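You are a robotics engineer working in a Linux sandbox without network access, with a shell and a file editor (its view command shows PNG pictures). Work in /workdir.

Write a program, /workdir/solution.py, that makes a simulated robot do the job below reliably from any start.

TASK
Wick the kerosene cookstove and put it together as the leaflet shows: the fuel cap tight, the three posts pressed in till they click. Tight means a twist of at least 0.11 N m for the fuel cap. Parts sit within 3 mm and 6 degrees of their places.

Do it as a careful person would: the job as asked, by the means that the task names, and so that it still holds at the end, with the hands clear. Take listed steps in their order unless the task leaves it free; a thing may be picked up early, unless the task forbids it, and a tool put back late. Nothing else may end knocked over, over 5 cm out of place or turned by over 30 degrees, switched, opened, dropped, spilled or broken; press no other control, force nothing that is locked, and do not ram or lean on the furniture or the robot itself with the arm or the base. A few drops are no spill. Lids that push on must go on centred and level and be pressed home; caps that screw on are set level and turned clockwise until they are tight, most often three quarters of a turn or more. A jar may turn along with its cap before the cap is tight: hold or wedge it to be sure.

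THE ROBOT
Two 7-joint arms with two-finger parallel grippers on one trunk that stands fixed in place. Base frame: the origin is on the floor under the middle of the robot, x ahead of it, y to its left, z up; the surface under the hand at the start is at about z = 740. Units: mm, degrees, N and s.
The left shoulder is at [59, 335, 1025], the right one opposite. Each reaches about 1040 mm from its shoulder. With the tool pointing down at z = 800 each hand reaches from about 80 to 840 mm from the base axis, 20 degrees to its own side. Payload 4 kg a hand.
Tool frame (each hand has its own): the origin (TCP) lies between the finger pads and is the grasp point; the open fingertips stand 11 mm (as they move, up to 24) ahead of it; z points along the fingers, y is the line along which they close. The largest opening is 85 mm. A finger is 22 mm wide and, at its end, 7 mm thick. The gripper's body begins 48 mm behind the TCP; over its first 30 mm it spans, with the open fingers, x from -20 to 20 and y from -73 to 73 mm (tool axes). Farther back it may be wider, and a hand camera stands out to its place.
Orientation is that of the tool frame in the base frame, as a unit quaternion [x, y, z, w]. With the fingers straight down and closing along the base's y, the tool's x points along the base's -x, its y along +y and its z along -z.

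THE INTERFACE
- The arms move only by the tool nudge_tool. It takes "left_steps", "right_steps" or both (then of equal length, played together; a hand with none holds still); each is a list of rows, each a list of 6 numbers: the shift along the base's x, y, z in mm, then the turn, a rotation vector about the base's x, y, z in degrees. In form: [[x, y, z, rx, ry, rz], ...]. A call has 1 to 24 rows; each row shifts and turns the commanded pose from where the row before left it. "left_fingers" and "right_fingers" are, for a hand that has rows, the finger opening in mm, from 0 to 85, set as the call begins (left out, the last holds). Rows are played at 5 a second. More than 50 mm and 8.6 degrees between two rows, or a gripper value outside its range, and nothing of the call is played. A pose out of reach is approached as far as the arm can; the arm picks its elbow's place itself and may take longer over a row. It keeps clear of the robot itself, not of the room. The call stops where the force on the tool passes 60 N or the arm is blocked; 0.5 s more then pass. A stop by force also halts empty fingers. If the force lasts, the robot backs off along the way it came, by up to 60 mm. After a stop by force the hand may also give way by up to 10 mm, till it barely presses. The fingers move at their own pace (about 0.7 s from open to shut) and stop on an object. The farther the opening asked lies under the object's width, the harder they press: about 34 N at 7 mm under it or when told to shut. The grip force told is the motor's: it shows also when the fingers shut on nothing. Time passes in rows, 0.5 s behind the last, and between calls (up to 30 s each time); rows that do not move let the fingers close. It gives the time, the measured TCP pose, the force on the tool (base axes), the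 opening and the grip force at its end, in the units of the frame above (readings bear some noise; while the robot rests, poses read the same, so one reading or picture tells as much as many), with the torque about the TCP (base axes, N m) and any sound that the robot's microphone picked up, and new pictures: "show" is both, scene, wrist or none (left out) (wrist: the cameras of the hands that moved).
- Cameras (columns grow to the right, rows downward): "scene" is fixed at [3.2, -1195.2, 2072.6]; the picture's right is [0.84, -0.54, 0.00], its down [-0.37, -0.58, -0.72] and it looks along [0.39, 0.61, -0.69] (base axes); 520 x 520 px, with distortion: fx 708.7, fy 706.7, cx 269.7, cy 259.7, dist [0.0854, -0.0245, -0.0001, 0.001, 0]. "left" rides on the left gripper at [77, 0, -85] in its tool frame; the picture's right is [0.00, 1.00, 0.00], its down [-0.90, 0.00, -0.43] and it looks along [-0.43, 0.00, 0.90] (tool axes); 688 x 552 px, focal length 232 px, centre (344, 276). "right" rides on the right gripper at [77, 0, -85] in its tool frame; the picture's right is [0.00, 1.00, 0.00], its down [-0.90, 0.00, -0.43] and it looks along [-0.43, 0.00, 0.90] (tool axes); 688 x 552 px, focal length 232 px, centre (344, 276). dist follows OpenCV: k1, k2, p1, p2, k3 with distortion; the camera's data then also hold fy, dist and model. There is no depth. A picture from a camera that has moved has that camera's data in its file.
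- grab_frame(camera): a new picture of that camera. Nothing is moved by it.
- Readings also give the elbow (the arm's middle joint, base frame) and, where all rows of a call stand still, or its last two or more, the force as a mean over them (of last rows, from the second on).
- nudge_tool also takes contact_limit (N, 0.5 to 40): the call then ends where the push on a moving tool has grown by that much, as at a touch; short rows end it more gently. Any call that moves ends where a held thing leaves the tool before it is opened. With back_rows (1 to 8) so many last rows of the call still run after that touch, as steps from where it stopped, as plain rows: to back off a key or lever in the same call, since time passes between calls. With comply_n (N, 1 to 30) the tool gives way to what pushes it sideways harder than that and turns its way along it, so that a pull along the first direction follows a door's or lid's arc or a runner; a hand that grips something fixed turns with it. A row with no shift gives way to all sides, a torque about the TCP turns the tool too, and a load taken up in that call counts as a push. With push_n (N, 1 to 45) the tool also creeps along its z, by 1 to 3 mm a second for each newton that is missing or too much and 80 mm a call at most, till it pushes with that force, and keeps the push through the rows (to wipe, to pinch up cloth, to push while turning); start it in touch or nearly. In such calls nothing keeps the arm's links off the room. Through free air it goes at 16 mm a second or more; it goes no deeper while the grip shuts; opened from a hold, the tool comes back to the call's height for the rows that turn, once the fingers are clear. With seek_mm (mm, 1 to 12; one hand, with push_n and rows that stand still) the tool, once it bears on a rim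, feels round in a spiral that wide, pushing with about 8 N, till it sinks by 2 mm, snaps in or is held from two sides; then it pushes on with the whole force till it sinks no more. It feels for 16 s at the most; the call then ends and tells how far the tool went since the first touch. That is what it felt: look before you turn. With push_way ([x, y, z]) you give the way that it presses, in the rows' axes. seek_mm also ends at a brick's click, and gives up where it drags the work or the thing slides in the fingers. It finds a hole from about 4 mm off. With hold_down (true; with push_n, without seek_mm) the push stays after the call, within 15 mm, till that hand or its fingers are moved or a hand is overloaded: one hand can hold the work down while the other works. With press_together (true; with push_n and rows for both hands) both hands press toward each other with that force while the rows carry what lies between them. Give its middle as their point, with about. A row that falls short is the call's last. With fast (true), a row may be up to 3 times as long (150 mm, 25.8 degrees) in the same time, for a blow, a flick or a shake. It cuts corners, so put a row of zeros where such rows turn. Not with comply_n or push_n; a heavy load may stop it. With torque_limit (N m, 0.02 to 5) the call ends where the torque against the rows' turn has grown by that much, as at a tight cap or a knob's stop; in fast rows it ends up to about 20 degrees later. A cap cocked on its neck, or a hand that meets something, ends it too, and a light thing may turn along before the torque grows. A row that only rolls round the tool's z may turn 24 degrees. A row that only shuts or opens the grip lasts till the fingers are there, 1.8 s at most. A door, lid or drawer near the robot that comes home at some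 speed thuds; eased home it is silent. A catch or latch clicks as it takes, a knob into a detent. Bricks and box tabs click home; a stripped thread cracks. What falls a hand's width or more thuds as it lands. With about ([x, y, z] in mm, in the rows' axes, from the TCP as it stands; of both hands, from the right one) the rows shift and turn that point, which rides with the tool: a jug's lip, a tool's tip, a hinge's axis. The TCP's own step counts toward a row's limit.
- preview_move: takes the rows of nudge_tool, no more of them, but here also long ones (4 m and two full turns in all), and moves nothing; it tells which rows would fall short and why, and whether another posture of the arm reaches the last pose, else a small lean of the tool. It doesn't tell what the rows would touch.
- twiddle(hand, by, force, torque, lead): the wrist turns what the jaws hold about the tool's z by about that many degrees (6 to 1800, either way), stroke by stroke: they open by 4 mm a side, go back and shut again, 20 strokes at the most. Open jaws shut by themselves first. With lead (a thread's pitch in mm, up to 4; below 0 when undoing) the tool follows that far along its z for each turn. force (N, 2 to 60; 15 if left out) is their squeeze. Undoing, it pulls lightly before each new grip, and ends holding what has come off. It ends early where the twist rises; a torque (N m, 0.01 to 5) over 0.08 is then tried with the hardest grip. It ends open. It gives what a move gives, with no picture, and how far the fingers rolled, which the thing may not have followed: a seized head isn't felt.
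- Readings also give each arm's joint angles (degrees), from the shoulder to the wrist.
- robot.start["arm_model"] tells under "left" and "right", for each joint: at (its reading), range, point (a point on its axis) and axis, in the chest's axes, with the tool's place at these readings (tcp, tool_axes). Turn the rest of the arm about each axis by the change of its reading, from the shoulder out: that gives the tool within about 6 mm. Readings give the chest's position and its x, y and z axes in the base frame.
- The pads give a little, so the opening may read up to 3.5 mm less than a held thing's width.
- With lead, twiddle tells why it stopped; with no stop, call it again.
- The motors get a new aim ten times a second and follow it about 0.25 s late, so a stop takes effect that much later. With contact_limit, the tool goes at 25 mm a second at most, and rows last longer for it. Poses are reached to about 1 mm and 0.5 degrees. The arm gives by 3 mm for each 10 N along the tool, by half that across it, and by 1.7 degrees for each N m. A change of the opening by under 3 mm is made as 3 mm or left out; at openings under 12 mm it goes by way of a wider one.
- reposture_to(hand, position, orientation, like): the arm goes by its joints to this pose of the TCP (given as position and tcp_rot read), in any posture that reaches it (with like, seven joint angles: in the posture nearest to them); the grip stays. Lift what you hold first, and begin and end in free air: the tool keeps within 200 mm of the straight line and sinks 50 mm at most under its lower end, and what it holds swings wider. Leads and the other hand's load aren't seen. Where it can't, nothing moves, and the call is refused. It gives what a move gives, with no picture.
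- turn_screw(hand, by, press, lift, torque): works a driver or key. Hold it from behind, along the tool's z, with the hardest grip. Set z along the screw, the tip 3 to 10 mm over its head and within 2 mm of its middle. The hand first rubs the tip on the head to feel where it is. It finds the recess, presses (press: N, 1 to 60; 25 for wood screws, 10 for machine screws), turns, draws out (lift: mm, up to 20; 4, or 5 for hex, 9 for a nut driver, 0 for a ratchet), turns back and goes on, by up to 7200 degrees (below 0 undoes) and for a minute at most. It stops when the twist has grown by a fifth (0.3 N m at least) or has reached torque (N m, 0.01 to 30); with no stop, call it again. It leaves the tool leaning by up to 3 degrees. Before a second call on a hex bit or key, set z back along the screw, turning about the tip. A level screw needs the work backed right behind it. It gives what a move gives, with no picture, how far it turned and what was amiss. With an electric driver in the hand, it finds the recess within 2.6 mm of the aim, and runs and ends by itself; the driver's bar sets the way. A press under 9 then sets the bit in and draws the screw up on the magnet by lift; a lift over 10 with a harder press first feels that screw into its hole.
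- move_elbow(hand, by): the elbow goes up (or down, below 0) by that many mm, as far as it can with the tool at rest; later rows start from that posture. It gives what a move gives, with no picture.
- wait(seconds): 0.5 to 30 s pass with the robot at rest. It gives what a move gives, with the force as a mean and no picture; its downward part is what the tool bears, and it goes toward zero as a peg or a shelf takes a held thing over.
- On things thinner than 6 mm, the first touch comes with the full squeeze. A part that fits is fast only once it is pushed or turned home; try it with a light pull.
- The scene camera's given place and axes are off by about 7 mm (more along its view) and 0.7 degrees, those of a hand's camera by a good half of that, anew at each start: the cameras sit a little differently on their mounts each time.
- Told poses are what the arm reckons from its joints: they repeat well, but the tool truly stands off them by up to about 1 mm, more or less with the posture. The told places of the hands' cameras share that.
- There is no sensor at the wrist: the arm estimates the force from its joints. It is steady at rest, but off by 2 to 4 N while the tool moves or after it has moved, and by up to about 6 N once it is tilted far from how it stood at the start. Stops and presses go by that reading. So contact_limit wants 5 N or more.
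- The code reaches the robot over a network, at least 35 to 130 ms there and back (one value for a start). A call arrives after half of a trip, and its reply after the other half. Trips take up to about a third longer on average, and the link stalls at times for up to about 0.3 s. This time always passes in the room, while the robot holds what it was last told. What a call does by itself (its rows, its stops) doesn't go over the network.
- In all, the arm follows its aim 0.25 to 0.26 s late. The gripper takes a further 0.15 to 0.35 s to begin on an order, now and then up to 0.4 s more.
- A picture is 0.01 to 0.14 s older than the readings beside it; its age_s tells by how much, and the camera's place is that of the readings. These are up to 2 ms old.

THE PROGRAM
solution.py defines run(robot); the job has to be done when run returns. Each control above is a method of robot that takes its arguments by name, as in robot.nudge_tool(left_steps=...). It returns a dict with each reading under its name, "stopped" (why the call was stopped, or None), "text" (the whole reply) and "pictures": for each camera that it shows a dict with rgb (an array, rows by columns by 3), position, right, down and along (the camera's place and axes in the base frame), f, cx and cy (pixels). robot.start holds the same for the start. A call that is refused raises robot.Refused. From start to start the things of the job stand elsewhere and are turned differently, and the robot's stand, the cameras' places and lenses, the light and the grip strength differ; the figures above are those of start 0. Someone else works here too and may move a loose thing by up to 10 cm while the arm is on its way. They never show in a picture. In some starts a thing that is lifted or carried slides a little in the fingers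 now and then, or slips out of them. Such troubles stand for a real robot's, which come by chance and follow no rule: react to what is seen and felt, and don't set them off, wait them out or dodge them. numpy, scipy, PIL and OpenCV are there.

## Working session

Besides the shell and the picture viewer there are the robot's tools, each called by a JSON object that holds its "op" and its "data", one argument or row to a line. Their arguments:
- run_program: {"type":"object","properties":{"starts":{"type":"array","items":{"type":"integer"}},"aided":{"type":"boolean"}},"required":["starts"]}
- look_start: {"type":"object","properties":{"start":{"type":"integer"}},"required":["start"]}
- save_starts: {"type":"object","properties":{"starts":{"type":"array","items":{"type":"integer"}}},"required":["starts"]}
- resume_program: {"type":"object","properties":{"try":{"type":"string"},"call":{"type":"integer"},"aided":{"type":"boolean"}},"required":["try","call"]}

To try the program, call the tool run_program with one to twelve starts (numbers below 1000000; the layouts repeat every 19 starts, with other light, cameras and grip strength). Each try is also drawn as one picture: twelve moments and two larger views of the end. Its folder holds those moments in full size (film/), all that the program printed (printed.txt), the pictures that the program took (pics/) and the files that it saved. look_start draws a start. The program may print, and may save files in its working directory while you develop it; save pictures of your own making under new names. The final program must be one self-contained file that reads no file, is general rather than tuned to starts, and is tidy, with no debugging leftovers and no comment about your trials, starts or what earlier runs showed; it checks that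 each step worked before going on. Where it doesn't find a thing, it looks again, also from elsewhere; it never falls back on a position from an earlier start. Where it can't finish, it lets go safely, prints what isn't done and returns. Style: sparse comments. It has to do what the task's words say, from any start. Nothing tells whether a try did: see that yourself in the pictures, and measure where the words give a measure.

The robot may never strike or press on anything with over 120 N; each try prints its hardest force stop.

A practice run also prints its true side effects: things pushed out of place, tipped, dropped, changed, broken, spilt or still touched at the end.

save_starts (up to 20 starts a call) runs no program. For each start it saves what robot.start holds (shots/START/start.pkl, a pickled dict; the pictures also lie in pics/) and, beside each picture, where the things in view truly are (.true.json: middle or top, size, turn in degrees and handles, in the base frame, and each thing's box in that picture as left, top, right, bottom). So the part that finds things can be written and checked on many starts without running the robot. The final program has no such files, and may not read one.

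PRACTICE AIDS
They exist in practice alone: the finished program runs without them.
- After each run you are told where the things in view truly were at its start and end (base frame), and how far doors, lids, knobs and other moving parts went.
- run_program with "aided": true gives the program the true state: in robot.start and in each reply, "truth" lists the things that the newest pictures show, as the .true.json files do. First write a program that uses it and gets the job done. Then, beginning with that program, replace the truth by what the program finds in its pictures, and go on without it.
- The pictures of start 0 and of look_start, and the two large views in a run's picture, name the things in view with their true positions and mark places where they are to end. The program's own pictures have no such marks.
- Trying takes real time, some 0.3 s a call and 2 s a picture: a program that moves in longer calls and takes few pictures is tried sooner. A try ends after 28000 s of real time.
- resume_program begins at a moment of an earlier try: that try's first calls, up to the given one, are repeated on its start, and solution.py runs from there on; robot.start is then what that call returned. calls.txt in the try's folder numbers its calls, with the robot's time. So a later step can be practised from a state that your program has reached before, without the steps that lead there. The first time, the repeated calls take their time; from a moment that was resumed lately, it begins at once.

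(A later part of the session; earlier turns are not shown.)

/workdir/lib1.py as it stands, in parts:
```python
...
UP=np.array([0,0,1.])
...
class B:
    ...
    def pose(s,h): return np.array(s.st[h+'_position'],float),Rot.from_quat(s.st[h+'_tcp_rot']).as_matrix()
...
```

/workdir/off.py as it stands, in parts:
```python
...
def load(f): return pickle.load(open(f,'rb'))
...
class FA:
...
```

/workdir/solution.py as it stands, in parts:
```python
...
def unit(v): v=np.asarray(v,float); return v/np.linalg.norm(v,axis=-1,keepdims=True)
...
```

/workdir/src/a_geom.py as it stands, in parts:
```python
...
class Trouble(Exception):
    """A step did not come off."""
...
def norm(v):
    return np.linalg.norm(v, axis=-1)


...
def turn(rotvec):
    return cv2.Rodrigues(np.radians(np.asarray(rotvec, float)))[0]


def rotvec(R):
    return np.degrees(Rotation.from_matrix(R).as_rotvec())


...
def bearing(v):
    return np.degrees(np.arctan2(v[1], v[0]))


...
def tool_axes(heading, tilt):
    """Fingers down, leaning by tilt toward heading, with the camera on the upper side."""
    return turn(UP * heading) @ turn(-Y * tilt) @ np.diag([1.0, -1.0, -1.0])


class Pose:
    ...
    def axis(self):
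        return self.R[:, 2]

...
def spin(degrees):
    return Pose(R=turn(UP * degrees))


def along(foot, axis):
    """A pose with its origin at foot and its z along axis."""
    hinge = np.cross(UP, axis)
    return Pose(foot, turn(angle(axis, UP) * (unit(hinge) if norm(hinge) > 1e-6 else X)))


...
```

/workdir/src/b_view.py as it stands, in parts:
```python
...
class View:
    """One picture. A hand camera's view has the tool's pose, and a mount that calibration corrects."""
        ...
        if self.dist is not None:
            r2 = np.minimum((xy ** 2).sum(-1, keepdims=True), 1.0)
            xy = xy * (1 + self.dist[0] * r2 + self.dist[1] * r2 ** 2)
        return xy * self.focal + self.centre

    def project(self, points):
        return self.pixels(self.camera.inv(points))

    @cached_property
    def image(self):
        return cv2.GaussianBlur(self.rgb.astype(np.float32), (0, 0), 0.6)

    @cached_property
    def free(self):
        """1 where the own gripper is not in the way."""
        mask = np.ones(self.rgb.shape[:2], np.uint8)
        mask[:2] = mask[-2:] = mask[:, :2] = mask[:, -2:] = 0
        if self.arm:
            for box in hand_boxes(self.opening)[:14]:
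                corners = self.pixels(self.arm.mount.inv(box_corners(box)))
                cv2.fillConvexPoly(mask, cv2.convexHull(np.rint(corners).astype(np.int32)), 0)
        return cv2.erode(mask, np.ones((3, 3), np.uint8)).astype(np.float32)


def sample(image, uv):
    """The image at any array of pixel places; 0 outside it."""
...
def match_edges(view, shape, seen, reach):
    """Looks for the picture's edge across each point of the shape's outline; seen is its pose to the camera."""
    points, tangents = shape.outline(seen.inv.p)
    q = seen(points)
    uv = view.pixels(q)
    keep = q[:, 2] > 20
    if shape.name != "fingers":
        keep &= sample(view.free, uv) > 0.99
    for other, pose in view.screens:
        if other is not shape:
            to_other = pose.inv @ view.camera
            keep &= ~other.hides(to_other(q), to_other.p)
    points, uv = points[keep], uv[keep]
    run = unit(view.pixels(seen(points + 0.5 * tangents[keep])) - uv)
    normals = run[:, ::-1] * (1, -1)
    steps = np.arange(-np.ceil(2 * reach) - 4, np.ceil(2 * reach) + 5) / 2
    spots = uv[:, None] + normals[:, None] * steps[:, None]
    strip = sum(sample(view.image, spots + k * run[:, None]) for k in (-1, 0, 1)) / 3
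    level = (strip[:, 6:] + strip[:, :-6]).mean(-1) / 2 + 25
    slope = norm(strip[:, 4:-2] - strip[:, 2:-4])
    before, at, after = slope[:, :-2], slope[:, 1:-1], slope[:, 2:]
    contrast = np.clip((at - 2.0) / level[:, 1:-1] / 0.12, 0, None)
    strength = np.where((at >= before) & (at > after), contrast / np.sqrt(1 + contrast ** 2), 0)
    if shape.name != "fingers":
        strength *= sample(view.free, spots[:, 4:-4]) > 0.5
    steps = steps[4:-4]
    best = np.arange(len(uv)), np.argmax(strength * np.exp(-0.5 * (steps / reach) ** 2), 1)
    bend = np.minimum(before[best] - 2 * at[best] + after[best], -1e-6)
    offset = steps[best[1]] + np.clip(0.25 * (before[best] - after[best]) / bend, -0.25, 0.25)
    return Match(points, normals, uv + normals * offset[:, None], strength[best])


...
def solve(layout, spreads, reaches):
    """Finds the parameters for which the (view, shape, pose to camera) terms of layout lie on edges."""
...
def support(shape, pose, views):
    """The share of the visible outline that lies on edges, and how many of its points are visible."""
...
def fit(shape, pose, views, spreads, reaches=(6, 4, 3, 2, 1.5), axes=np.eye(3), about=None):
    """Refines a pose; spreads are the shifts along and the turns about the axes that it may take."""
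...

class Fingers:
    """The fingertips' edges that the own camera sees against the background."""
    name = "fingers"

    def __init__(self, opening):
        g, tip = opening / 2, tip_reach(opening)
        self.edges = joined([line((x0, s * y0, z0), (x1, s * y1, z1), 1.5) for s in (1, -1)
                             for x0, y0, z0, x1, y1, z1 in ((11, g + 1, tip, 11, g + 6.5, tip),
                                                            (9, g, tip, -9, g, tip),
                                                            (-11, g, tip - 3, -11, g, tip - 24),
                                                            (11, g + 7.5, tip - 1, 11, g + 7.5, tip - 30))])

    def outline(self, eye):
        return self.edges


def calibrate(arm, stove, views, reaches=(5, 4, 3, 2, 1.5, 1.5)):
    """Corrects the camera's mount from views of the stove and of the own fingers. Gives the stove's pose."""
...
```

View /workdir/v/a.png

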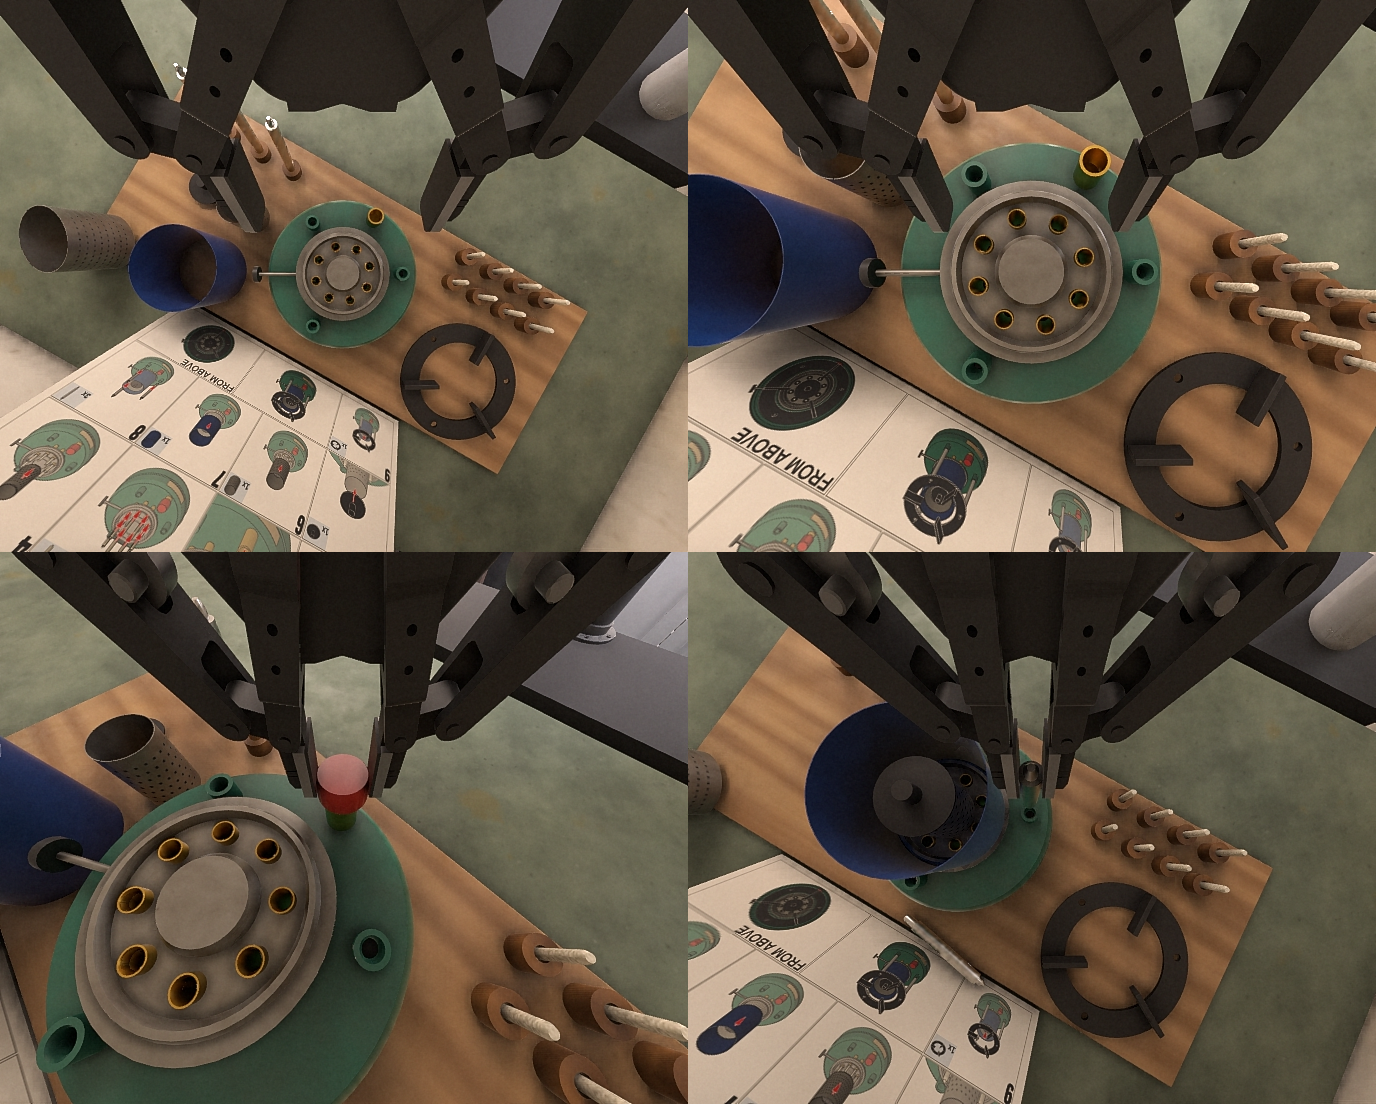

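View /workdir/v/b.png

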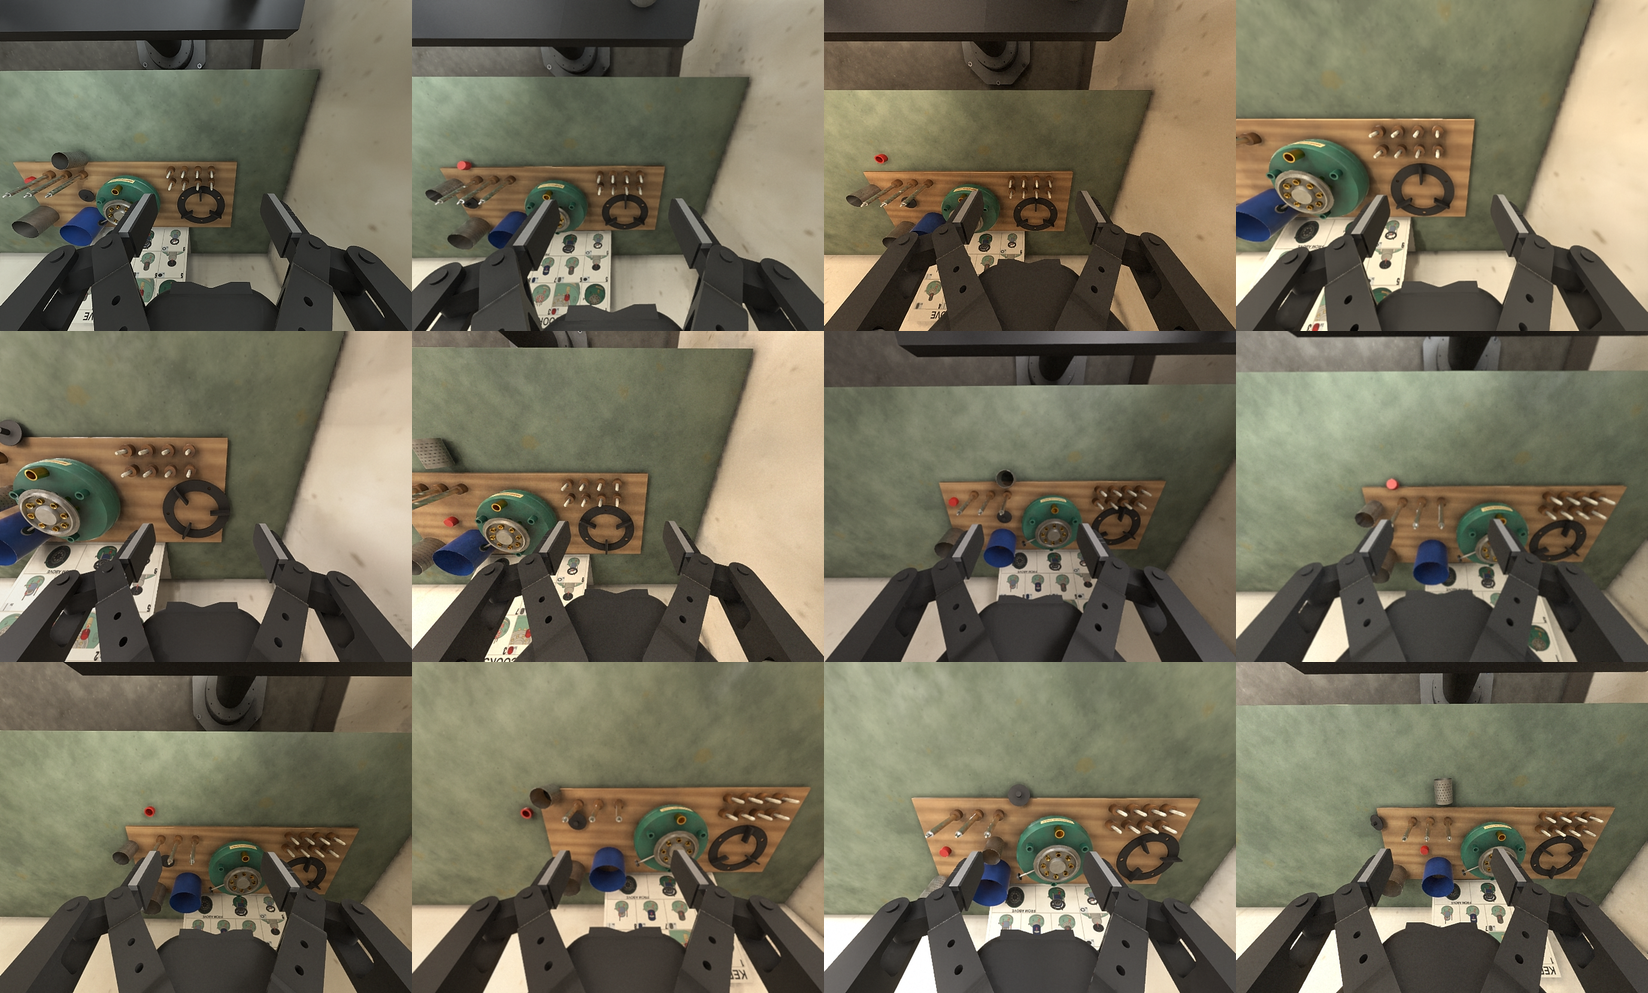

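```bash
cd /workdir; python -c "
import pickle
d=pickle.load(open('shots/3/start.pkl','rb'))
print(d.keys())
m=d['arm_model']; print(m.keys())
for h in ('left','right'):
    print(m[h] if not isinstance(m[h],dict) else {k:v for k,v in m[h].items()})
print({k:(v if k!='rgb' else v.shape) for k,v in d['pictures']['scene'].items()})
print({k:(v if k!='rgb' else v.shape) for k,v in d['pictures']['left'].items()})
for s in range(19):
    d=pickle.load(open(f'shots/{s}/start.pkl','rb')); print(s,d['left_position'],d['right_position'],d['left_tcp_rot'],d['chest position'])
"; head -30 runs/007_start9/calls.txt | cut -c1-220; head -12 runs/007_start9/printed.txt | cut -c1-400
```

```text
dict_keys(['stopped', 'text', 'time', 'left_position', 'left_tcp_rot', 'left_ft_force', 'left_ft_torque', 'left_opening', 'left_finger_force', 'left_joint angles', 'left_elbow', 'right_position', 'right_tcp_rot', 'right_ft_force', 'right_ft_torque', 'right_opening', 'right_finger_force', 'right_joint angles', 'right_elbow', 'chest position', 'chest axes', 'pictures', 'arm_model'])
dict_keys(['left', 'right'])
{'at': [-14.22, 28.86, -47.93, 81.72, 21.53, 78.8, 145.66], 'range': [[-175.0, 175.0], [-126.0, 126.0], [-175.0, 175.0], [2.0, 145.0], [-175.0, 175.0], [-117.0, 117.0], [-175.0, 175.0]], 'point': [[60.0, 330.0, -128.4], [58.7, 335.2, 0.0], [155.6, 366.3, 184.2], [251.0, 386.1, 370.8], [417.0, 265.8, 332.6], [502.8, 207.2, 312.1], [502.9, 207.3, 144.6]], 'axis': [[0.0, 0.0, -1.0], [-0.2457, 0.9694, 0.0], [0.4679, 0.1186, 0.8758], [0.4656, 0.8092, -0.3583], [0.8107, -0.5524, -0.1939], [0.5634, 0.8262, 0.0019], [0.0013, 0.0014, -1.0]], 'slides': [False, False, False, False, False, False, False], 'tcp': [503.1, 207.5, 2.6], 'tool_axes': [[-1.0, -0.0009, -0.0013], [-0.0009, 1.0, 0.0014], [0.0013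, 0.0014, -1.0]]}
{'at': [-37.44, 34.78, -81.99, 81.81, 34.42, 92.13, 138.59], 'range': [[-175.0, 175.0], [-126.0, 126.0], [-175.0, 175.0], [2.0, 145.0], [-175.0, 175.0], [-117.0, 117.0], [-175.0, 175.0]], 'point': [[60.0, -330.0, -128.4], [56.7, -334.3, 0.0], [148.1, -412.3, 172.8], [239.8, -481.4, 349.2], [392.7, -340.0, 360.8], [472.0, -269.9, 364.8], [472.1, -269.7, 197.4]], 'axis': [[0.0, 0.0, 1.0], [0.6079, 0.794, 0.0], [-0.4529, 0.3468, -0.8213], [-0.5611, 0.6051, 0.5649], [-0.7504, -0.6599, -0.0384], [-0.6604, 0.7509, 0.0001], [-0.0008, -0.0009, 1.0]], 'slides': [False, False, False, False, False, False, False], 'tcp': [472.2, -269.5, 55.3], 'tool_axes': [[-1.0, 0.0014, -0.0008], [0.0014, 1.0, 0.0009], [0.0008, 0.0009, -1.0]]}
{'position': array([ 294.1, -809. , 1505.7]), 'right': array([ 0.9009, -0.4341,  0.    ]), 'down': array([-0.3075, -0.6382, -0.7058]), 'along': array([ 0.3063,  0.6358, -0.7085]), 'f': 495.5, 'cx': 269.7, 'cy': 259.7, 'fy': 494.1, 'dist': array([ 0.0854, -0.0245, -0.0001,  0.001 ,  0.    ]), 'model': 'radial', 'age_s': 0.093, 'rgb': (520, 520, 3)}
{'position': array([ 426.3,  207.5, 1112. ]), 'right': array([-0.0011,  1.    ,  0.0022]), 'down': array([9.019e-01, 1.000e-04, 4.320e-01]), 'along': array([ 0.432 ,  0.0025, -0.9019]), 'f': 232.3, 'cx': 344.0, 'cy': 276.0, 'age_s': 0.028, 'rgb': (552, 688, 3)}
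0 [395.2, 235.0, 1121.5] [438.4, -138.1, 1125.4] [0.0, 1.0, 0.0, 0.0] [-0.1, 0.2, 1024.8]
1 [376.8, 263.9, 1126.3] [443.8, -119.7, 1052.9] [0.0, 1.0, -0.001, 0.0] [-0.1, 0.1, 1024.7]
2 [400.9, 226.2, 1125.9] [442.2, -125.4, 1097.5] [0.0, 1.0, 0.0, 0.001] [0.1, 0.1, 1024.9]
3 [503.1, 207.7, 1027.2] [472.5, -269.5, 1080.3] [-0.001, 1.0, 0.001, 0.001] [0.1, -0.1, 1024.9]
4 [532.8, 337.9, 1020.2] [453.2, -77.9, 1049.1] [-0.003, 1.0, -0.001, 0.0] [0.0, -0.2, 1024.8]
5 [488.5, 399.2, 1057.3] [451.5, -88.3, 1114.4] [0.001, 1.0, -0.001, 0.002] [0.1, -0.1, 1024.9]
6 [500.6, 212.5, 1051.9] [434.8, -148.2, 1093.8] [-0.002, 1.0, 0.0, 0.0] [0.1, -0.0, 1024.8]
7 [461.8, 286.6, 1041.4] [432.1, -157.1, 1119.8] [-0.001, 1.0, 0.001, 0.001] [0.2, 0.0, 1024.8]
8 [492.8, 349.0, 1098.0] [453.1, -78.0, 1075.7] [-0.001, 1.0, 0.0, 0.001] [-0.2, 0.1, 1024.7]
9 [450.1, 303.9, 1077.9] [445.8, -113.5, 1040.5] [0.0, 1.0, 0.001, 0.0] [-0.0, -0.1, 1024.9]
10 [516.6, 167.2, 1026.4] [417.0, -194.5, 1081.9] [0.0, 1.0, 0.0, 0.001] [-0.1, 0.0, 1024.8]
11 [431.7, 158.4, 1051.3] [409.6, -209.1, 1084.7] [0.0, 1.0, 0.0, 0.0] [-0.1, -0.2, 1024.8]
12 [461.6, 286.5, 1060.7] [447.5, -103.9, 1087.6] [0.0, 1.0, 0.0, -0.001] [0.0, -0.1, 1024.8]
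13 [509.0, 190.8, 1045.8] [507.4, -194.7, 1023.9] [-0.001, 1.0, 0.0, -0.001] [-0.0, -0.1, 1024.7]
14 [432.4, 155.4, 1110.6] [423.1, -180.2, 1105.4] [0.002, 1.0, 0.0, -0.001] [-0.0, 0.0, 1024.8]
15 [532.5, 381.5, 1042.6] [442.7, -125.0, 1080.0] [0.001, 1.0, 0.0, 0.0] [-0.1, -0.0, 1024.7]
16 [403.7, 219.6, 1126.5] [449.7, -96.3, 1057.7] [0.001, 1.0, 0.0, 0.0] [0.0, -0.1, 1024.8]
17 [463.1, 284.6, 1059.9] [430.8, -160.6, 1105.0] [-0.001, 1.0, 0.0, -0.001] [0.0, 0.1, 1024.7]
18 [437.1, 322.2, 1052.8] [472.6, -566.4, 1072.6] [0.0, 1.0, 0.001, 0.001] [-0.1, 0.0, 1024.7]
1 9.8 s reposture_to
2 18.4 s reposture_to
3 20.5 s nudge_tool
4 22.1 s nudge_tool
5 22.8 s nudge_tool
6 24.0 s nudge_tool
7 24.1 s grab_frame
8 26.4 s nudge_tool
9 26.5 s grab_frame
10 30.8 s nudge_tool
11 31.9 s nudge_tool
12 32.6 s nudge_tool
13 32.7 s grab_frame
14 35.2 s nudge_tool
15 35.3 s grab_frame
16 86.2 s twiddle
17 86.3 s grab_frame
18 123.8 s twiddle
19 123.9 s grab_frame
20 126.2 s twiddle
21 126.2 s grab_frame
22 127.6 s nudge_tool
23 129.2 s nudge_tool
24 130.7 s nudge_tool
25 131.4 s nudge_tool
26 133.3 s nudge_tool
27 133.4 s grab_frame
28 135.7 s nudge_tool
29 136.8 s wait
30 136.9 s grab_frame
repost [-20.  17. -27.  89.  11.  61.  -9.] [-18.7, 17.9, -25.6, 88.3, 10.5, 60.7, -8.8] [559.8, 329.9, 1050.1] 9.8
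repost [-16.  18. -27.  89.  12.  61. -14.] [-15.5, 18.4, -26.9, 87.8, 12.3, 61.3, -13.7] [560.3, -299.8, 1049.8] 18.4
cap 24.0 [531.9, -357.2, 784.2] F [-0.8, -0.8, -1.4] T [0.08, 0.01, 0.07] o 29.9 34.5 []
over 32.6 [533.2, -9.7, 874.7] F [-1.6, -0.9, -1.1] T [0.13, -0.23, -0.07] o 29.9 34.7 []
on neck 35.2 [534.4, -9.6, 866.3] F [0.4, -1.1, 0.2] T [0.18, 0.02, 0.08] o 29.7 35.2 ["stopped in row 9 (right hand): the force on the tool changed by as much as was asked; the commanded pose now lies on the row's line, as far along as the tool got"]
tw 86.2 [534.7, -10.1, 862.3] F [0.3, -1.2, -0.2] T [0.09, 0.14, -0.01] o 44.4 0.0 ['fingers rolled: 720.0', 'strokes: 5']
[49.2, 47.1, 29.8, 74.4, -23.8, 64.9, -152.1] [{'name': 'fuel cap', 'centre': [534.0, -10.0, 836.0], 'size': [31.0, 29.0, 18.0], 'yaw': 45.0, 'tilt': 0, 'foot_top_z': [827.0, 845.0]}]
tw 123.8 [534.6, -11.3, 868.0] F [1.3, -0.5, -0.4] T [0.11, 0.17, -0.07] o 0.0 26.2 ['fingers rolled: 200.0', 'strokes: 2', 'stopped: the grip shut on nothing']
[29.2, 44.8, -8.5, 73.5, 6.7, 62.1, -13.6] [{'name': 'fuel cap', 'centre': [535.0, -10.0, 835.0], 'size': [31.0, 29.0, 18.0], 'yaw': -157.0, 'tilt': 0, 'foot_top_z': [826.0, 844.0]}]
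tw 126.2 [534.5, -11.2, 868.0] F [0.9, -0.5, -0.9] T [0.12, 0.15, -0.06] o 0.0 26.5 ['fingers rolled: 0.0', 'strokes: 0', 'stopped: the jaws are shut, and hold nothing']
[29.3, 44.8, -8.5, 73.5, 6.7, 62.1, -13.6] [{'name': 'fuel cap', 'centre': [535.0, -10.0, 835.0], 'size': [31.0, 29.0, 18.0], 'yaw': -157.0, 'tilt': 0, 'foot_top_z': [826.0, 844.0]}]
n 133.3 [617.1, -189.6, 815.6] F [-0.7, -1.7, 0.1] T [0.36, -0.1, 0.13] o 55.7 34.6 []
```

```bash
cd /workdir; python - <<'E'
import re
s=open('src/b_view.py').read()
i=s.index('class Fingers:')
s=s[:i]+'''def calibrate(arm, stove, views, reaches=(6, 5, 4, 3, 2, 1.5, 1.5)):
    """Corrects the camera's mount from several views of the stove. Gives the stove's pose."""
    def unpack(x):
        return arm.mount @ Pose(x[:3], turn(x[3:6])), stove @ Pose((*x[6:8], 0), turn(UP * x[8]))

    def layout(x):
        mount, place = unpack(x)
        return [(view, STOVE, ((view.tool + shift) @ mount).inv @ place)
                for view, shift in zip(views, x[9:].reshape(-1, 3))]

    arm.mount, stove = unpack(solve(layout, [5] * 3 + [0.5] * 3 + [9] * 3 + [0.15] * 3 * len(views), reaches))
    return stove
'''
s=s.replace('''    keep = q[:, 2] > 20
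    if shape.name != "fingers":
        keep &= sample(view.free, uv) > 0.99
''','''    keep = (q[:, 2] > 20) & (sample(view.free, uv) > 0.99)
''').replace('''    if shape.name != "fingers":
        strength *= sample''','''    strength *= sample''')
s=s.replace('''    @cached_property
    def free(self):''','''    @cached_property
    def tones(self):
        """Log red and log blue over green, and log brightness."""
        red, green, blue = np.log(cv2.GaussianBlur(self.rgb.astype(np.float32), (0, 0), 0.9) + 6).transpose(2, 0, 1)
        return np.dstack([red - green, blue - green, (red + green + blue) / 3])

    @cached_property
    def free(self):''')
open('src/b_view.py','w').write(s)
E
cat > src/c_find.py <<'E'


# ---------------------------------------------------------------- finding things

def grid(low, high, cell):
    return np.stack(np.meshgrid(*(np.arange(a, b + 1e-6, cell) for a, b in zip(low, high)), indexing="ij"), -1)


def spot_stove(views):
    """The tank's rough middle: a ring of deep green round something that is not green."""
    cell = 5
    places = grid((250, -550, BOARD_Z + TANK_TOP), (1050, 550, BOARD_Z + TANK_TOP), cell)[:, :, 0]
    radius = norm(grid((-160, -160), (160, 160), cell))
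    zones = [((radius > a) & (radius < b)).astype(np.float32) for a, b in ((72, 106), (-1, 45), (135, 160))]
    score = 0
    for view in views:
        uv = view.project(places)
        seen, tones = sample(view.free, uv), sample(view.tones, uv)
        green = -tones[..., 0] - 2 * np.maximum(tones[..., 1] - 0.05, 0)
        if seen.any():
            green = np.clip((green - np.median(green[seen > 0.5]) - 0.12) / 0.2, 0, 1) * seen
            ring, middle, around = (cv2.filter2D(green, -1, zone / zone.sum()) for zone in zones)
            score = score + (ring - 0.5 * middle - around) / len(views)
    best = np.unravel_index(np.argmax(score), score.shape)
    return places[best] - UP * TANK_TOP, score[best]


def fit_stove(middle, views):
    """The stove's pose near middle, turned whichever way fits best."""
    tries = [fit(STOVE, Pose(middle) @ spin(yaw), views, (9, 9, 4, 0, 0, 9), (7, 5, 3, 2, 1.5))
             for yaw in range(0, 360, 15)]
    return max(tries, key=lambda found: found.support)
E
cat > t2.py <<'E'
from off import *
import json
def startviews(s):
    d=load(f'shots/{s}/start.pkl'); V=[View(d['pictures']['scene'])]
    for h in SIDES:
        a=FA(h); a.pose=Pose(d[h+'_position'],Rotation.from_quat(d[h+'_tcp_rot']).as_matrix()); a.opening=d[h+'_opening']; V.append(View(d['pictures'][h],a))
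    return V
def trueT(s):
    W=[t['centre'] for f in glob.glob(f'shots/{s}/pics/*.true.json') for t in (lambda j:j if isinstance(j,list) else j['things'])(json.load(open(f))) if 'wick' in t['name']]
    return np.array(W).min(0)[:2]+(128,-165)
for s in range(19):
    V=startviews(s); T=trueT(s); t=time.time()
    m,sc=spot_stove(V); print(s,T,m[:2]-T,round(sc,2),[((spot_stove([v])[0][:2]-T).tolist(),round(float(spot_stove([v])[1]),2)) for v in V])
E
python t2.py
```

```text
0 [675. -60.] [-5.  0.] 0.43 [([-30.0, -5.0], 0.58), ([-5.0, 5.0], 0.28), ([0.0, 0.0], 0.64)]
1 [675.  40.] [-10.   0.] 0.4 [([10.0, 35.0], 0.33), ([-20.0, 0.0], 0.48), ([-10.0, -5.0], 0.5)]
2 [725. -10.] [-5.  5.] 0.37 [([-10.0, -10.0], 0.45), ([-35.0, 20.0], 0.44), ([-5.0, 5.0], 0.36)]
3 [ 625. -110.] [0. 0.] 0.52 [([5.0, -10.0], 0.51), ([0.0, 0.0], 0.5), ([-5.0, 0.0], 0.62)]
4 [625. -10.] [0. 5.] 0.43 [([0.0, 20.0], 0.37), ([0.0, 5.0], 0.44), ([-5.0, 0.0], 0.54)]
5 [675.  90.] [-5.  0.] 0.41 [([-20.0, -30.0], 0.46), ([0.0, 5.0], 0.36), ([-10.0, 0.0], 0.58)]
6 [625. -10.] [0. 0.] 0.52 [([0.0, -10.0], 0.53), ([0.0, 5.0], 0.49), ([0.0, 0.0], 0.61)]
7 [625. -10.] [-5.  5.] 0.43 [([0.0, 15.0], 0.29), ([0.0, 0.0], 0.39), ([-5.0, 5.0], 0.63)]
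8 [675.  90.] [-5.  5.] 0.5 [([5.0, 15.0], 0.67), ([-10.0, 5.0], 0.45), ([0.0, -10.0], 0.55)]
9 [625. -10.] [-5.  5.] 0.42 [([-25.0, -5.0], 0.38), ([-5.0, 0.0], 0.43), ([0.0, 0.0], 0.54)]
10 [ 725. -110.] [-10.   5.] 0.42 [([-10.0, 10.0], 0.61), ([-10.0, 15.0], 0.27), ([-5.0, -10.0], 0.51)]
11 [675. -60.] [-5.  0.] 0.51 [([5.0, -15.0], 0.79), ([-25.0, 15.0], 0.54), ([-10.0, 0.0], 0.41)]
12 [725.  40.] [0. 0.] 0.34 [([5.0, 5.0], 0.46), ([-20.0, 10.0], 0.37), ([0.0, 0.0], 0.32)]
13 [ 625. -110.] [0. 5.] 0.43 [([0.0, -5.0], 0.14), ([0.0, 10.0], 0.59), ([-5.0, 0.0], 0.65)]
14 [ 675. -110.] [-5.  0.] 0.39 [([20.0, 10.0], 0.34), ([-10.0, 10.0], 0.33), ([-5.0, -5.0], 0.6)]
15 [725.  40.] [0. 0.] 0.44 [([5.0, 0.0], 0.69), ([-10.0, -5.0], 0.41), ([-5.0, 0.0], 0.31)]
16 [625. -10.] [0. 0.] 0.48 [([10.0, 5.0], 0.48), ([-10.0, 0.0], 0.54), ([-5.0, 0.0], 0.55)]
17 [725. -10.] [-5.  0.] 0.4 [([-5.0, 0.0], 0.64), ([-5.0, 5.0], 0.23), ([-10.0, 0.0], 0.32)]
18 [725.  90.] [15.  0.] 0.28 [([15.0, 0.0], 0.59), ([-35.0, 25.0], 0.38), ([80.0, -125.0], 0.15)]
```

```bash
cd /workdir; cat > src/d_arm.py <<'E'


# ---------------------------------------------------------------- the arms

SHOULDER = np.array([60, -330, 1025.0])
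UPPER_ARM, FOREARM, WRIST_TO_TCP = 420.8, 314.3, 309.4
MIRROR = {"left": np.array([1, -1.0, 1]), "right": np.ones(3)}
DOWN = tool_axes(0, 0)


def wrapped(degrees):
    return (degrees + 180) % 360 - 180


def joint_angles(side, tool):
    """The posture with the elbow at its highest, or None out of reach."""
    p, x, z = np.array([tool.p, tool.R[:, 0], tool.axis]) * MIRROR[side]
    wrist = p - WRIST_TO_TCP * z - SHOULDER
    span = norm(wrist)
    if not 270 < span < 722:
        return None
    aim = wrist / span
    cos = (UPPER_ARM ** 2 + span ** 2 - FOREARM ** 2) / (2 * UPPER_ARM * span)
    upper = aim * cos + unit(UP - aim * aim[2]) * np.sqrt(1 - cos ** 2)
    fore = (wrist - UPPER_ARM * upper) / FOREARM
    hinge, knuckle = unit(np.cross(UP, aim)), unit(np.cross(fore, z))

    def between(a, b, axis):
        return np.degrees(np.arctan2(np.cross(a, b) @ axis, a @ b))

    return np.array([bearing(aim), between(UP, upper, hinge), 0, between(upper, fore, hinge),
                     -between(hinge, knuckle, fore), between(fore, z, knuckle), -between(np.cross(z, knuckle), x, z)])


def strain(side, tool):
    """0 for an easy posture, about 1 near a limit or a singularity, infinite beyond."""
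    q = joint_angles(side, tool)
    if q is None:
        return np.inf
    shares = np.clip([(65 - q[3]) / 38, (q[3] - 115) / 22, (45 - q[5]) / 27, (q[5] - 95) / 17,
                      (abs(q[4]) - 60) / 70, (abs(q[6]) - 70) / 85], 0, None)
    return np.inf if shares.max() > 1 else float(shares @ shares)


class Rig:
    """The robot with its newest readings."""

    def __init__(self, robot):
        self.robot, self.reading = robot, dict(robot.start)
        self.arms = {side: Arm(self, side) for side in SIDES}

    def call(self, name, **arguments):
        reply = getattr(self.robot, name)(**arguments)
        self.reading.update(reply)
        return reply


class Arm:
    def __init__(self, rig, side):
        self.rig, self.side = rig, side
        self.shoulder = SHOULDER * MIRROR[side]
        self.mount = self.pose.inv @ View(rig.reading["pictures"][side]).told

    def read(self, name):
        return np.array(self.rig.reading[f"{self.side}_{name}"], float)

    @property
    def pose(self):
        return Pose(self.read("position"), Rotation.from_quat(self.read("tcp_rot")).as_matrix())

    @property
    def opening(self):
        return float(self.read("opening"))

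    def heading_to(self, point):
        return bearing(point - self.shoulder)

    def view(self):
        return View(self.rig.call("grab_frame", camera=self.side)["pictures"][self.side], self)

    def play(self, rows, fingers=None, **options):
        if fingers is not None:
            options[f"{self.side}_fingers"] = float(np.clip(fingers, 0, 85))
        rows = np.array(rows, float).tolist()
        for k in range(0, len(rows), 24):
            reply = self.rig.call("nudge_tool", **{f"{self.side}_steps": rows[k:k + 24]}, **options)
            if reply["stopped"]:
                break
        return reply

    def grip(self, opening):
        return self.play([np.zeros(6)], opening)

    def follow(self, *poses, stride=40, **options):
        """Moves in straight lines through the poses."""
        rows, last = [], self.pose
        for pose in poses:
            step = np.r_[pose.p - last.p, rotvec(pose.R @ last.R.T)]
            count = int(max(norm(step[:3]) / stride, norm(step[3:]) / 7.5)) + 1
            rows += [step / count] * count
            last = pose
        return self.play(rows, **options)

    def at(self, pose, distance, degrees):
        return norm(self.pose.p - pose.p) < distance and norm(rotvec(pose.R @ self.pose.R.T)) < degrees

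    def settle(self, pose):
        for _ in range(3):
            if self.at(pose, 0.35, 0.15):
                break
            self.follow(pose)

    def arc(self, goal):
        """Poses on the straight way to goal, rolling the way round that the last joint allows."""
        def split(tool):
            swing = rotvec(along(tool.p, -tool.axis).R)
            return swing, bearing(turn(-swing) @ tool.R[:, 0])

        start, sign = self.pose, MIRROR[self.side][1]
        (swing0, roll0), (swing1, roll1) = split(start), split(goal)
        near0 = self.heading_to(start.p) + sign * self.read("joint angles")[6]
        near1 = self.heading_to(goal.p) + sign * joint_angles(self.side, goal)[6]
        roll0, roll1 = near0 + wrapped(roll0 - near0), near1 + wrapped(roll1 - near1)
        count = int(max(norm(goal.p - start.p) / 38, np.hypot(norm(swing1 - swing0), roll1 - roll0) / 7)) + 1
        return [Pose(start.p + s * (goal.p - start.p),
                     turn(swing0 + s * (swing1 - swing0)) @ turn(UP * (roll0 + s * (roll1 - roll0))) @ DOWN)
                for s in np.arange(1, count + 1) / count]

    def raise_elbow(self):
        q = joint_angles(self.side, self.pose)
        if q is not None and SHOULDER[2] + UPPER_ARM * np.cos(np.radians(q[1])) > self.read("elbow")[2] + 12:
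            self.rig.call("move_elbow", hand=self.side, by=300)

    def fly(self, goal, fingers=None):
        """Goes to goal through free air and ends in the planned posture."""
        if joint_angles(self.side, goal) is None:
            raise Trouble("a pose is out of reach")
        self.follow(*self.arc(goal), fingers=fingers)
        self.raise_elbow()
        planned = joint_angles(self.side, goal)
        if not self.at(goal, 8, 3) or np.abs(self.read("joint angles") - planned)[[3, 5, 6]].max() > 70:
            self.rig.call("reposture_to", hand=self.side, position=goal.p.tolist(), like=planned.tolist(),
                          orientation=Rotation.from_matrix(goal.R).as_quat().tolist())
        if not self.at(goal, 8, 3):
            raise Trouble(f"the {self.side} arm did not get where it should")
E
cat > src/z_dev.py <<'E'


import pickle, time
from PIL import Image
_N = [0]
_view, _call = Arm.view, Rig.call
def _devview(self):
    v = _view(self); _N[0] += 1; v.n = _N[0]
    pic = self.rig.reading['pictures'][self.side]
    d = {k: x for k, x in pic.items() if k != 'rgb'}
    d.update(side=self.side, p=v.tool.p, R=v.tool.R, opening=v.opening, mount=(self.mount.p, self.mount.R), truth=self.rig.reading.get('truth'), call=self.rig.__dict__.get('n', 0))
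    pickle.dump(d, open(f'v{_N[0]:03d}.pkl', 'wb')); Image.fromarray(v.rgb).save(f'v{_N[0]:03d}.png', compress_level=1)
    log('view', _N[0], self.side)
    return v
def log(*a):
    with open('log.txt', 'a') as f: print(*a, file=f)
def _devcall(self, name, **a):
    t = time.time(); r = _call(self, name, **a); self.n = self.__dict__.get('n', 0) + 1
    h = a.get('hand') or ('left' if 'left_steps' in a else 'right')
    if name not in ('grab_frame',):
        extra = [l[:150] for l in r['text'].split('\n') if not l.startswith(('left_', 'right_', 'chest', 'time'))]
        opts = {k: v for k, v in a.items() if not k.endswith('steps') and k not in ('hand', 'position', 'orientation', 'like')}
        log(self.n, name[:5], h[0], len(a.get(h + '_steps', [])), opts or '', 't', r.get('time'), f'({time.time() - t:.1f})', r.get(h + '_position'), 'F', r.get(h + '_ft_force'), 'T', r.get(h + '_ft_torque'), 'o', r.get(h + '_opening'), 'q', [int(x) for x in r.get(h + '_joint angles', [])], extra or '')
    return r
Arm.view, Rig.call = _devview, _devcall
def fmt(P): return f'{P.p.round(1)} ax{P.axis.round(3)} yaw{bearing(P.R[:, 0]):.1f}'
E
cat > x_survey.py <<'E'


def run(robot):
    rig = Rig(robot)
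    pictures = robot.start["pictures"]
    first = [View(pictures["scene"])] + [View(pictures[s], rig.arms[s]) for s in SIDES]
    pickle.dump(robot.start, open('start.pkl', 'wb'))
    middle, score = spot_stove(first)
    def park(arm):
        y = middle[1] + (400 if arm.side == "left" else -500)
        arm.fly(Pose((470, y, 1100), tool_axes(0, 12)))
    for arm in rig.arms.values():
        arm.raise_elbow()
    park(rig.arms["right"])
    stove = None
    for side in SIDES:
        arm = rig.arms[side]
        views = []
        for distance, tilt, roll in ((230, 25, 0), (230, 25, 80), (115, 25, 80), (115, 25, -80), (115, 38, 0)):
            target = middle + UP * PLATE_TOP
            tool = Pose(target, tool_axes(arm.heading_to(target), tilt)) @ Pose(-UP * distance) @ spin(roll)
            arm.fly(tool)
            views.append(arm.view())
            if stove is None:
                middle, score = spot_stove(views)
                found = fit_stove(middle, views)
                stove = Pose((*found.pose.p[:2], BOARD_Z), found.pose.R); middle = stove.p
                log('first', score, fmt(found.pose), found.support)
        m0 = arm.mount
        s = calibrate(arm, stove, views); d = m0.inv @ arm.mount
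        print(side, fmt(s), d.p.round(1), rotvec(d.R).round(2), [round(support(STOVE, s, [v])[0], 2) for v in views])
        sign = -MIRROR[side][1]
        arm.follow(arm.pose + UP * 100)
        for dx, dy, tilt in ((-30, 200, 22), (-30, 400, 22), (-200, 400, 12), (-200, 200, 12)):
            arm.fly(Pose((middle[0] + dx, middle[1] + sign * dy, 1050), tool_axes(0, tilt)))
            arm.view()
        park(arm)
E
cat > build.sh <<'E'
#!/bin/bash
# build.sh [extra dev files]; no args = final
cd /workdir
if [ $# -eq 0 ]; then cat src/[a-y]_*.py > solution.py; else cat src/[a-y]_*.py src/z_dev.py $(for f in "$@"; do [ -f $f ] && echo $f; done) > solution.py; fi
python -c "import ast;ast.parse(open('solution.py').read())" && wc -l solution.py
E
chmod +x build.sh; ./build.sh x_survey.py
python - <<'E'
from off import *
for s in (0,3,18):
    d=load(f'shots/{s}/start.pkl')
    for h in SIDES:
        P=Pose(d[h+'_position'],Rotation.from_quat(d[h+'_tcp_rot']).as_matrix()); print(h,d[h+'_joint angles'],joint_angles(h,P).round())
for h in SIDES: print(h,joint_angles(h,Pose((600,-330*MIRROR[h][1],900),tool_axes(40,5))).round())
E
```

```text
640 solution.py
left [-8.0, 6.0, -26.7, 86.9, 2.7, 87.7, 161.4] [ 16.   5.   0.  88.  -0.  88. 164.]
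right [1.7, 18.7, -37.2, 73.2, 11.2, 91.7, 143.0] [ 27.  15.   0.  74.   0.  91. 153.]
left [-14.2, 28.9, -47.9, 81.7, 21.5, 78.8, 145.7] [ 16.  22.   0.  83.   0.  75. 164.]
right [-37.4, 34.8, -82.0, 81.8, 34.4, 92.1, 138.6] [  8.  15.   0.  83.  -0.  82. 172.]
left [-41.1, 17.0, -55.3, 93.0, 14.4, 77.5, 163.8] [  1.  10.   0.  94.   0.  76. 179.]
right [-6.5, 24.9, 38.2, 73.9, -15.1, 86.1, -137.0] [ -30.   23.    0.   73.   -0.   84. -150.]
left [  2.  36.   0.  84.   4.  56. -44.]
right [-2. 36.  0. 84. -4. 56. 44.]
```

{"op": "run_program", "data": {
  "starts": [18,5],
  "aided": true
}}

```text
start 18: the program ran to its end; ended at 69 s after 44 calls; force stops 0; side effects: none; picture: runs/008_start18/film.png
truly, at the start (base frame, mm): cotton wick middle [645.0, 255.0, 781.0], turned -90.0 degrees; cotton wick middle [645.0, 303.0, 781.0], turned -90.0 degrees; cotton wick middle [645.0, 351.0, 781.0], turned -90.0 degrees; cotton wick middle [645.0, 399.0, 781.0], turned -90.0 degrees; cotton wick middle [597.0, 255.0, 781.0], turned -90.0 degrees; cotton wick middle [597.0, 303.0, 781.0], turned -90.0 degrees; cotton wick middle [597.0, 351.0, 781.0], turned -90.0 degrees; cotton wick middle [597.0, 399.0, 781.0], turned -90.0 degrees; narrow flame sleeve middle [683.0, -105.0, 787.0], turned 89.0 degrees; flame spreader middle [695.0, -195.0, 764.0], turned -109.0 degrees; wide flame sleeve middle [897.0, -315.0, 788.0], turned 1.0 degrees; burner casing middle [828.0, -105.0, 799.0], turned -90.0 degrees; pot ring middle [785.0, 350.0, 764.0], turned -90.0 degrees; fuel cap middle [878.0, -207.0, 761.0], turned -172.0 degrees; stove post middle [615.0, -70.0, 820.0], turned -90.0 degrees; stove post middle [615.0, -130.0, 820.0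], turned -90.0 degrees
truly, at the end (base frame, mm): cotton wick middle [645.0, 255.0, 781.0], turned -90.0 degrees; cotton wick middle [645.0, 303.0, 781.0], turned -90.0 degrees; cotton wick middle [645.0, 351.0, 781.0], turned -90.0 degrees; cotton wick middle [645.0, 399.0, 781.0], turned -90.0 degrees; cotton wick middle [597.0, 255.0, 781.0], turned -90.0 degrees; cotton wick middle [597.0, 303.0, 781.0], turned -90.0 degrees; cotton wick middle [597.0, 351.0, 781.0], turned -90.0 degrees; cotton wick middle [597.0, 399.0, 781.0], turned -90.0 degrees; narrow flame sleeve middle [683.0, -105.0, 787.0], turned 89.0 degrees; flame spreader middle [695.0, -195.0, 764.0], turned -109.0 degrees; wide flame sleeve middle [897.0, -315.0, 788.0], turned 1.0 degrees; burner casing middle [828.0, -105.0, 799.0], turned -90.0 degrees; pot ring middle [785.0, 350.0, 764.0], turned -90.0 degrees; fuel cap middle [878.0, -207.0, 761.0], turned -172.0 degrees; stove post middle [615.0, -70.0, 820.0], turned -90.0 degrees; stove post middle [615.0, -130.0, 820.0], turned -90.0 degrees
left [724.7  89.4 752. ] ax[0. 0. 1.] yaw0.4 [-3.4  1.5  1.2] [-0.22  0.06 -0.14] [np.float64(0.6), np.float64(0.64), np.float64(0.68), np.float64(0.67), np.float64(0.64)]
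right [728.6  86.4 752. ] ax[0. 0. 1.] yaw-0.2 [-1.3 -2.4 -2.1] [-0.12  0.64  0.35] [np.float64(0.26), np.float64(0.69), np.float64(0.34), np.float64(0.19), np.float64(0.21)]

start 5: the program ran to its end; ended at 65 s after 44 calls; force stops 0; side effects: none; picture: runs/008_start5/film.png
truly, at the start (base frame, mm): cotton wick middle [595.0, 255.0, 781.0], turned -90.0 degrees; cotton wick middle [595.0, 303.0, 781.0], turned -90.0 degrees; cotton wick middle [595.0, 351.0, 781.0], turned -90.0 degrees; cotton wick middle [595.0, 399.0, 781.0], turned -90.0 degrees; cotton wick middle [547.0, 255.0, 781.0], turned -90.0 degrees; cotton wick middle [547.0, 303.0, 781.0], turned -90.0 degrees; cotton wick middle [547.0, 351.0, 781.0], turned -90.0 degrees; cotton wick middle [547.0, 399.0, 781.0], turned -90.0 degrees; narrow flame sleeve middle [461.0, -85.0, 767.0], turned -86.0 degrees; flame spreader middle [570.0, -319.0, 761.0], turned 137.0 degrees; wide flame sleeve middle [803.0, -283.0, 793.0], turned 159.0 degrees; burner casing middle [778.0, -105.0, 799.0], turned -90.0 degrees; pot ring middle [722.0, 361.0, 764.0], turned 89.0 degrees; fuel cap middle [683.0, -156.0, 761.0], turned 132.0 degrees; stove post middle [565.0, -70.0, 820.0], turned -90.0 degrees; stove post middle [565.0, -130.0, 820.0], turned -90.0 degrees
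truly, at the end (base frame, mm): cotton wick middle [595.0, 255.0, 781.0], turned -90.0 degrees; cotton wick middle [595.0, 303.0, 781.0], turned -90.0 degrees; cotton wick middle [595.0, 351.0, 781.0], turned -90.0 degrees; cotton wick middle [595.0, 399.0, 781.0], turned -90.0 degrees; cotton wick middle [547.0, 255.0, 781.0], turned -90.0 degrees; cotton wick middle [547.0, 303.0, 781.0], turned -90.0 degrees; cotton wick middle [547.0, 351.0, 781.0], turned -90.0 degrees; cotton wick middle [547.0, 399.0, 781.0], turned -90.0 degrees; narrow flame sleeve middle [461.0, -85.0, 767.0], turned -86.0 degrees; flame spreader middle [570.0, -319.0, 761.0], turned 137.0 degrees; wide flame sleeve middle [803.0, -283.0, 793.0], turned 159.0 degrees; burner casing middle [778.0, -105.0, 799.0], turned -90.0 degrees; pot ring middle [722.0, 361.0, 764.0], turned 89.0 degrees; fuel cap middle [683.0, -156.0, 761.0], turned 132.0 degrees; stove post middle [565.0, -70.0, 820.0], turned -90.0 degrees; stove post middle [565.0, -130.0, 820.0], turned -90.0 degrees
left [676.  89. 752.] ax[0. 0. 1.] yaw-0.1 [ 1.2 -1.2 -9.2] [ 0.17  0.07 -0.07] [np.float64(0.65), np.float64(0.73), np.float64(0.76), np.float64(0.76), np.float64(0.74)]
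right [675.3  90.  752. ] ax[0. 0. 1.] yaw-0.0 [ 0.2  2.9 -1.3] [-0.22 -0.09  0.04] [np.float64(0.67), np.float64(0.71), np.float64(0.74), np.float64(0.76), np.float64(0.75)]
```

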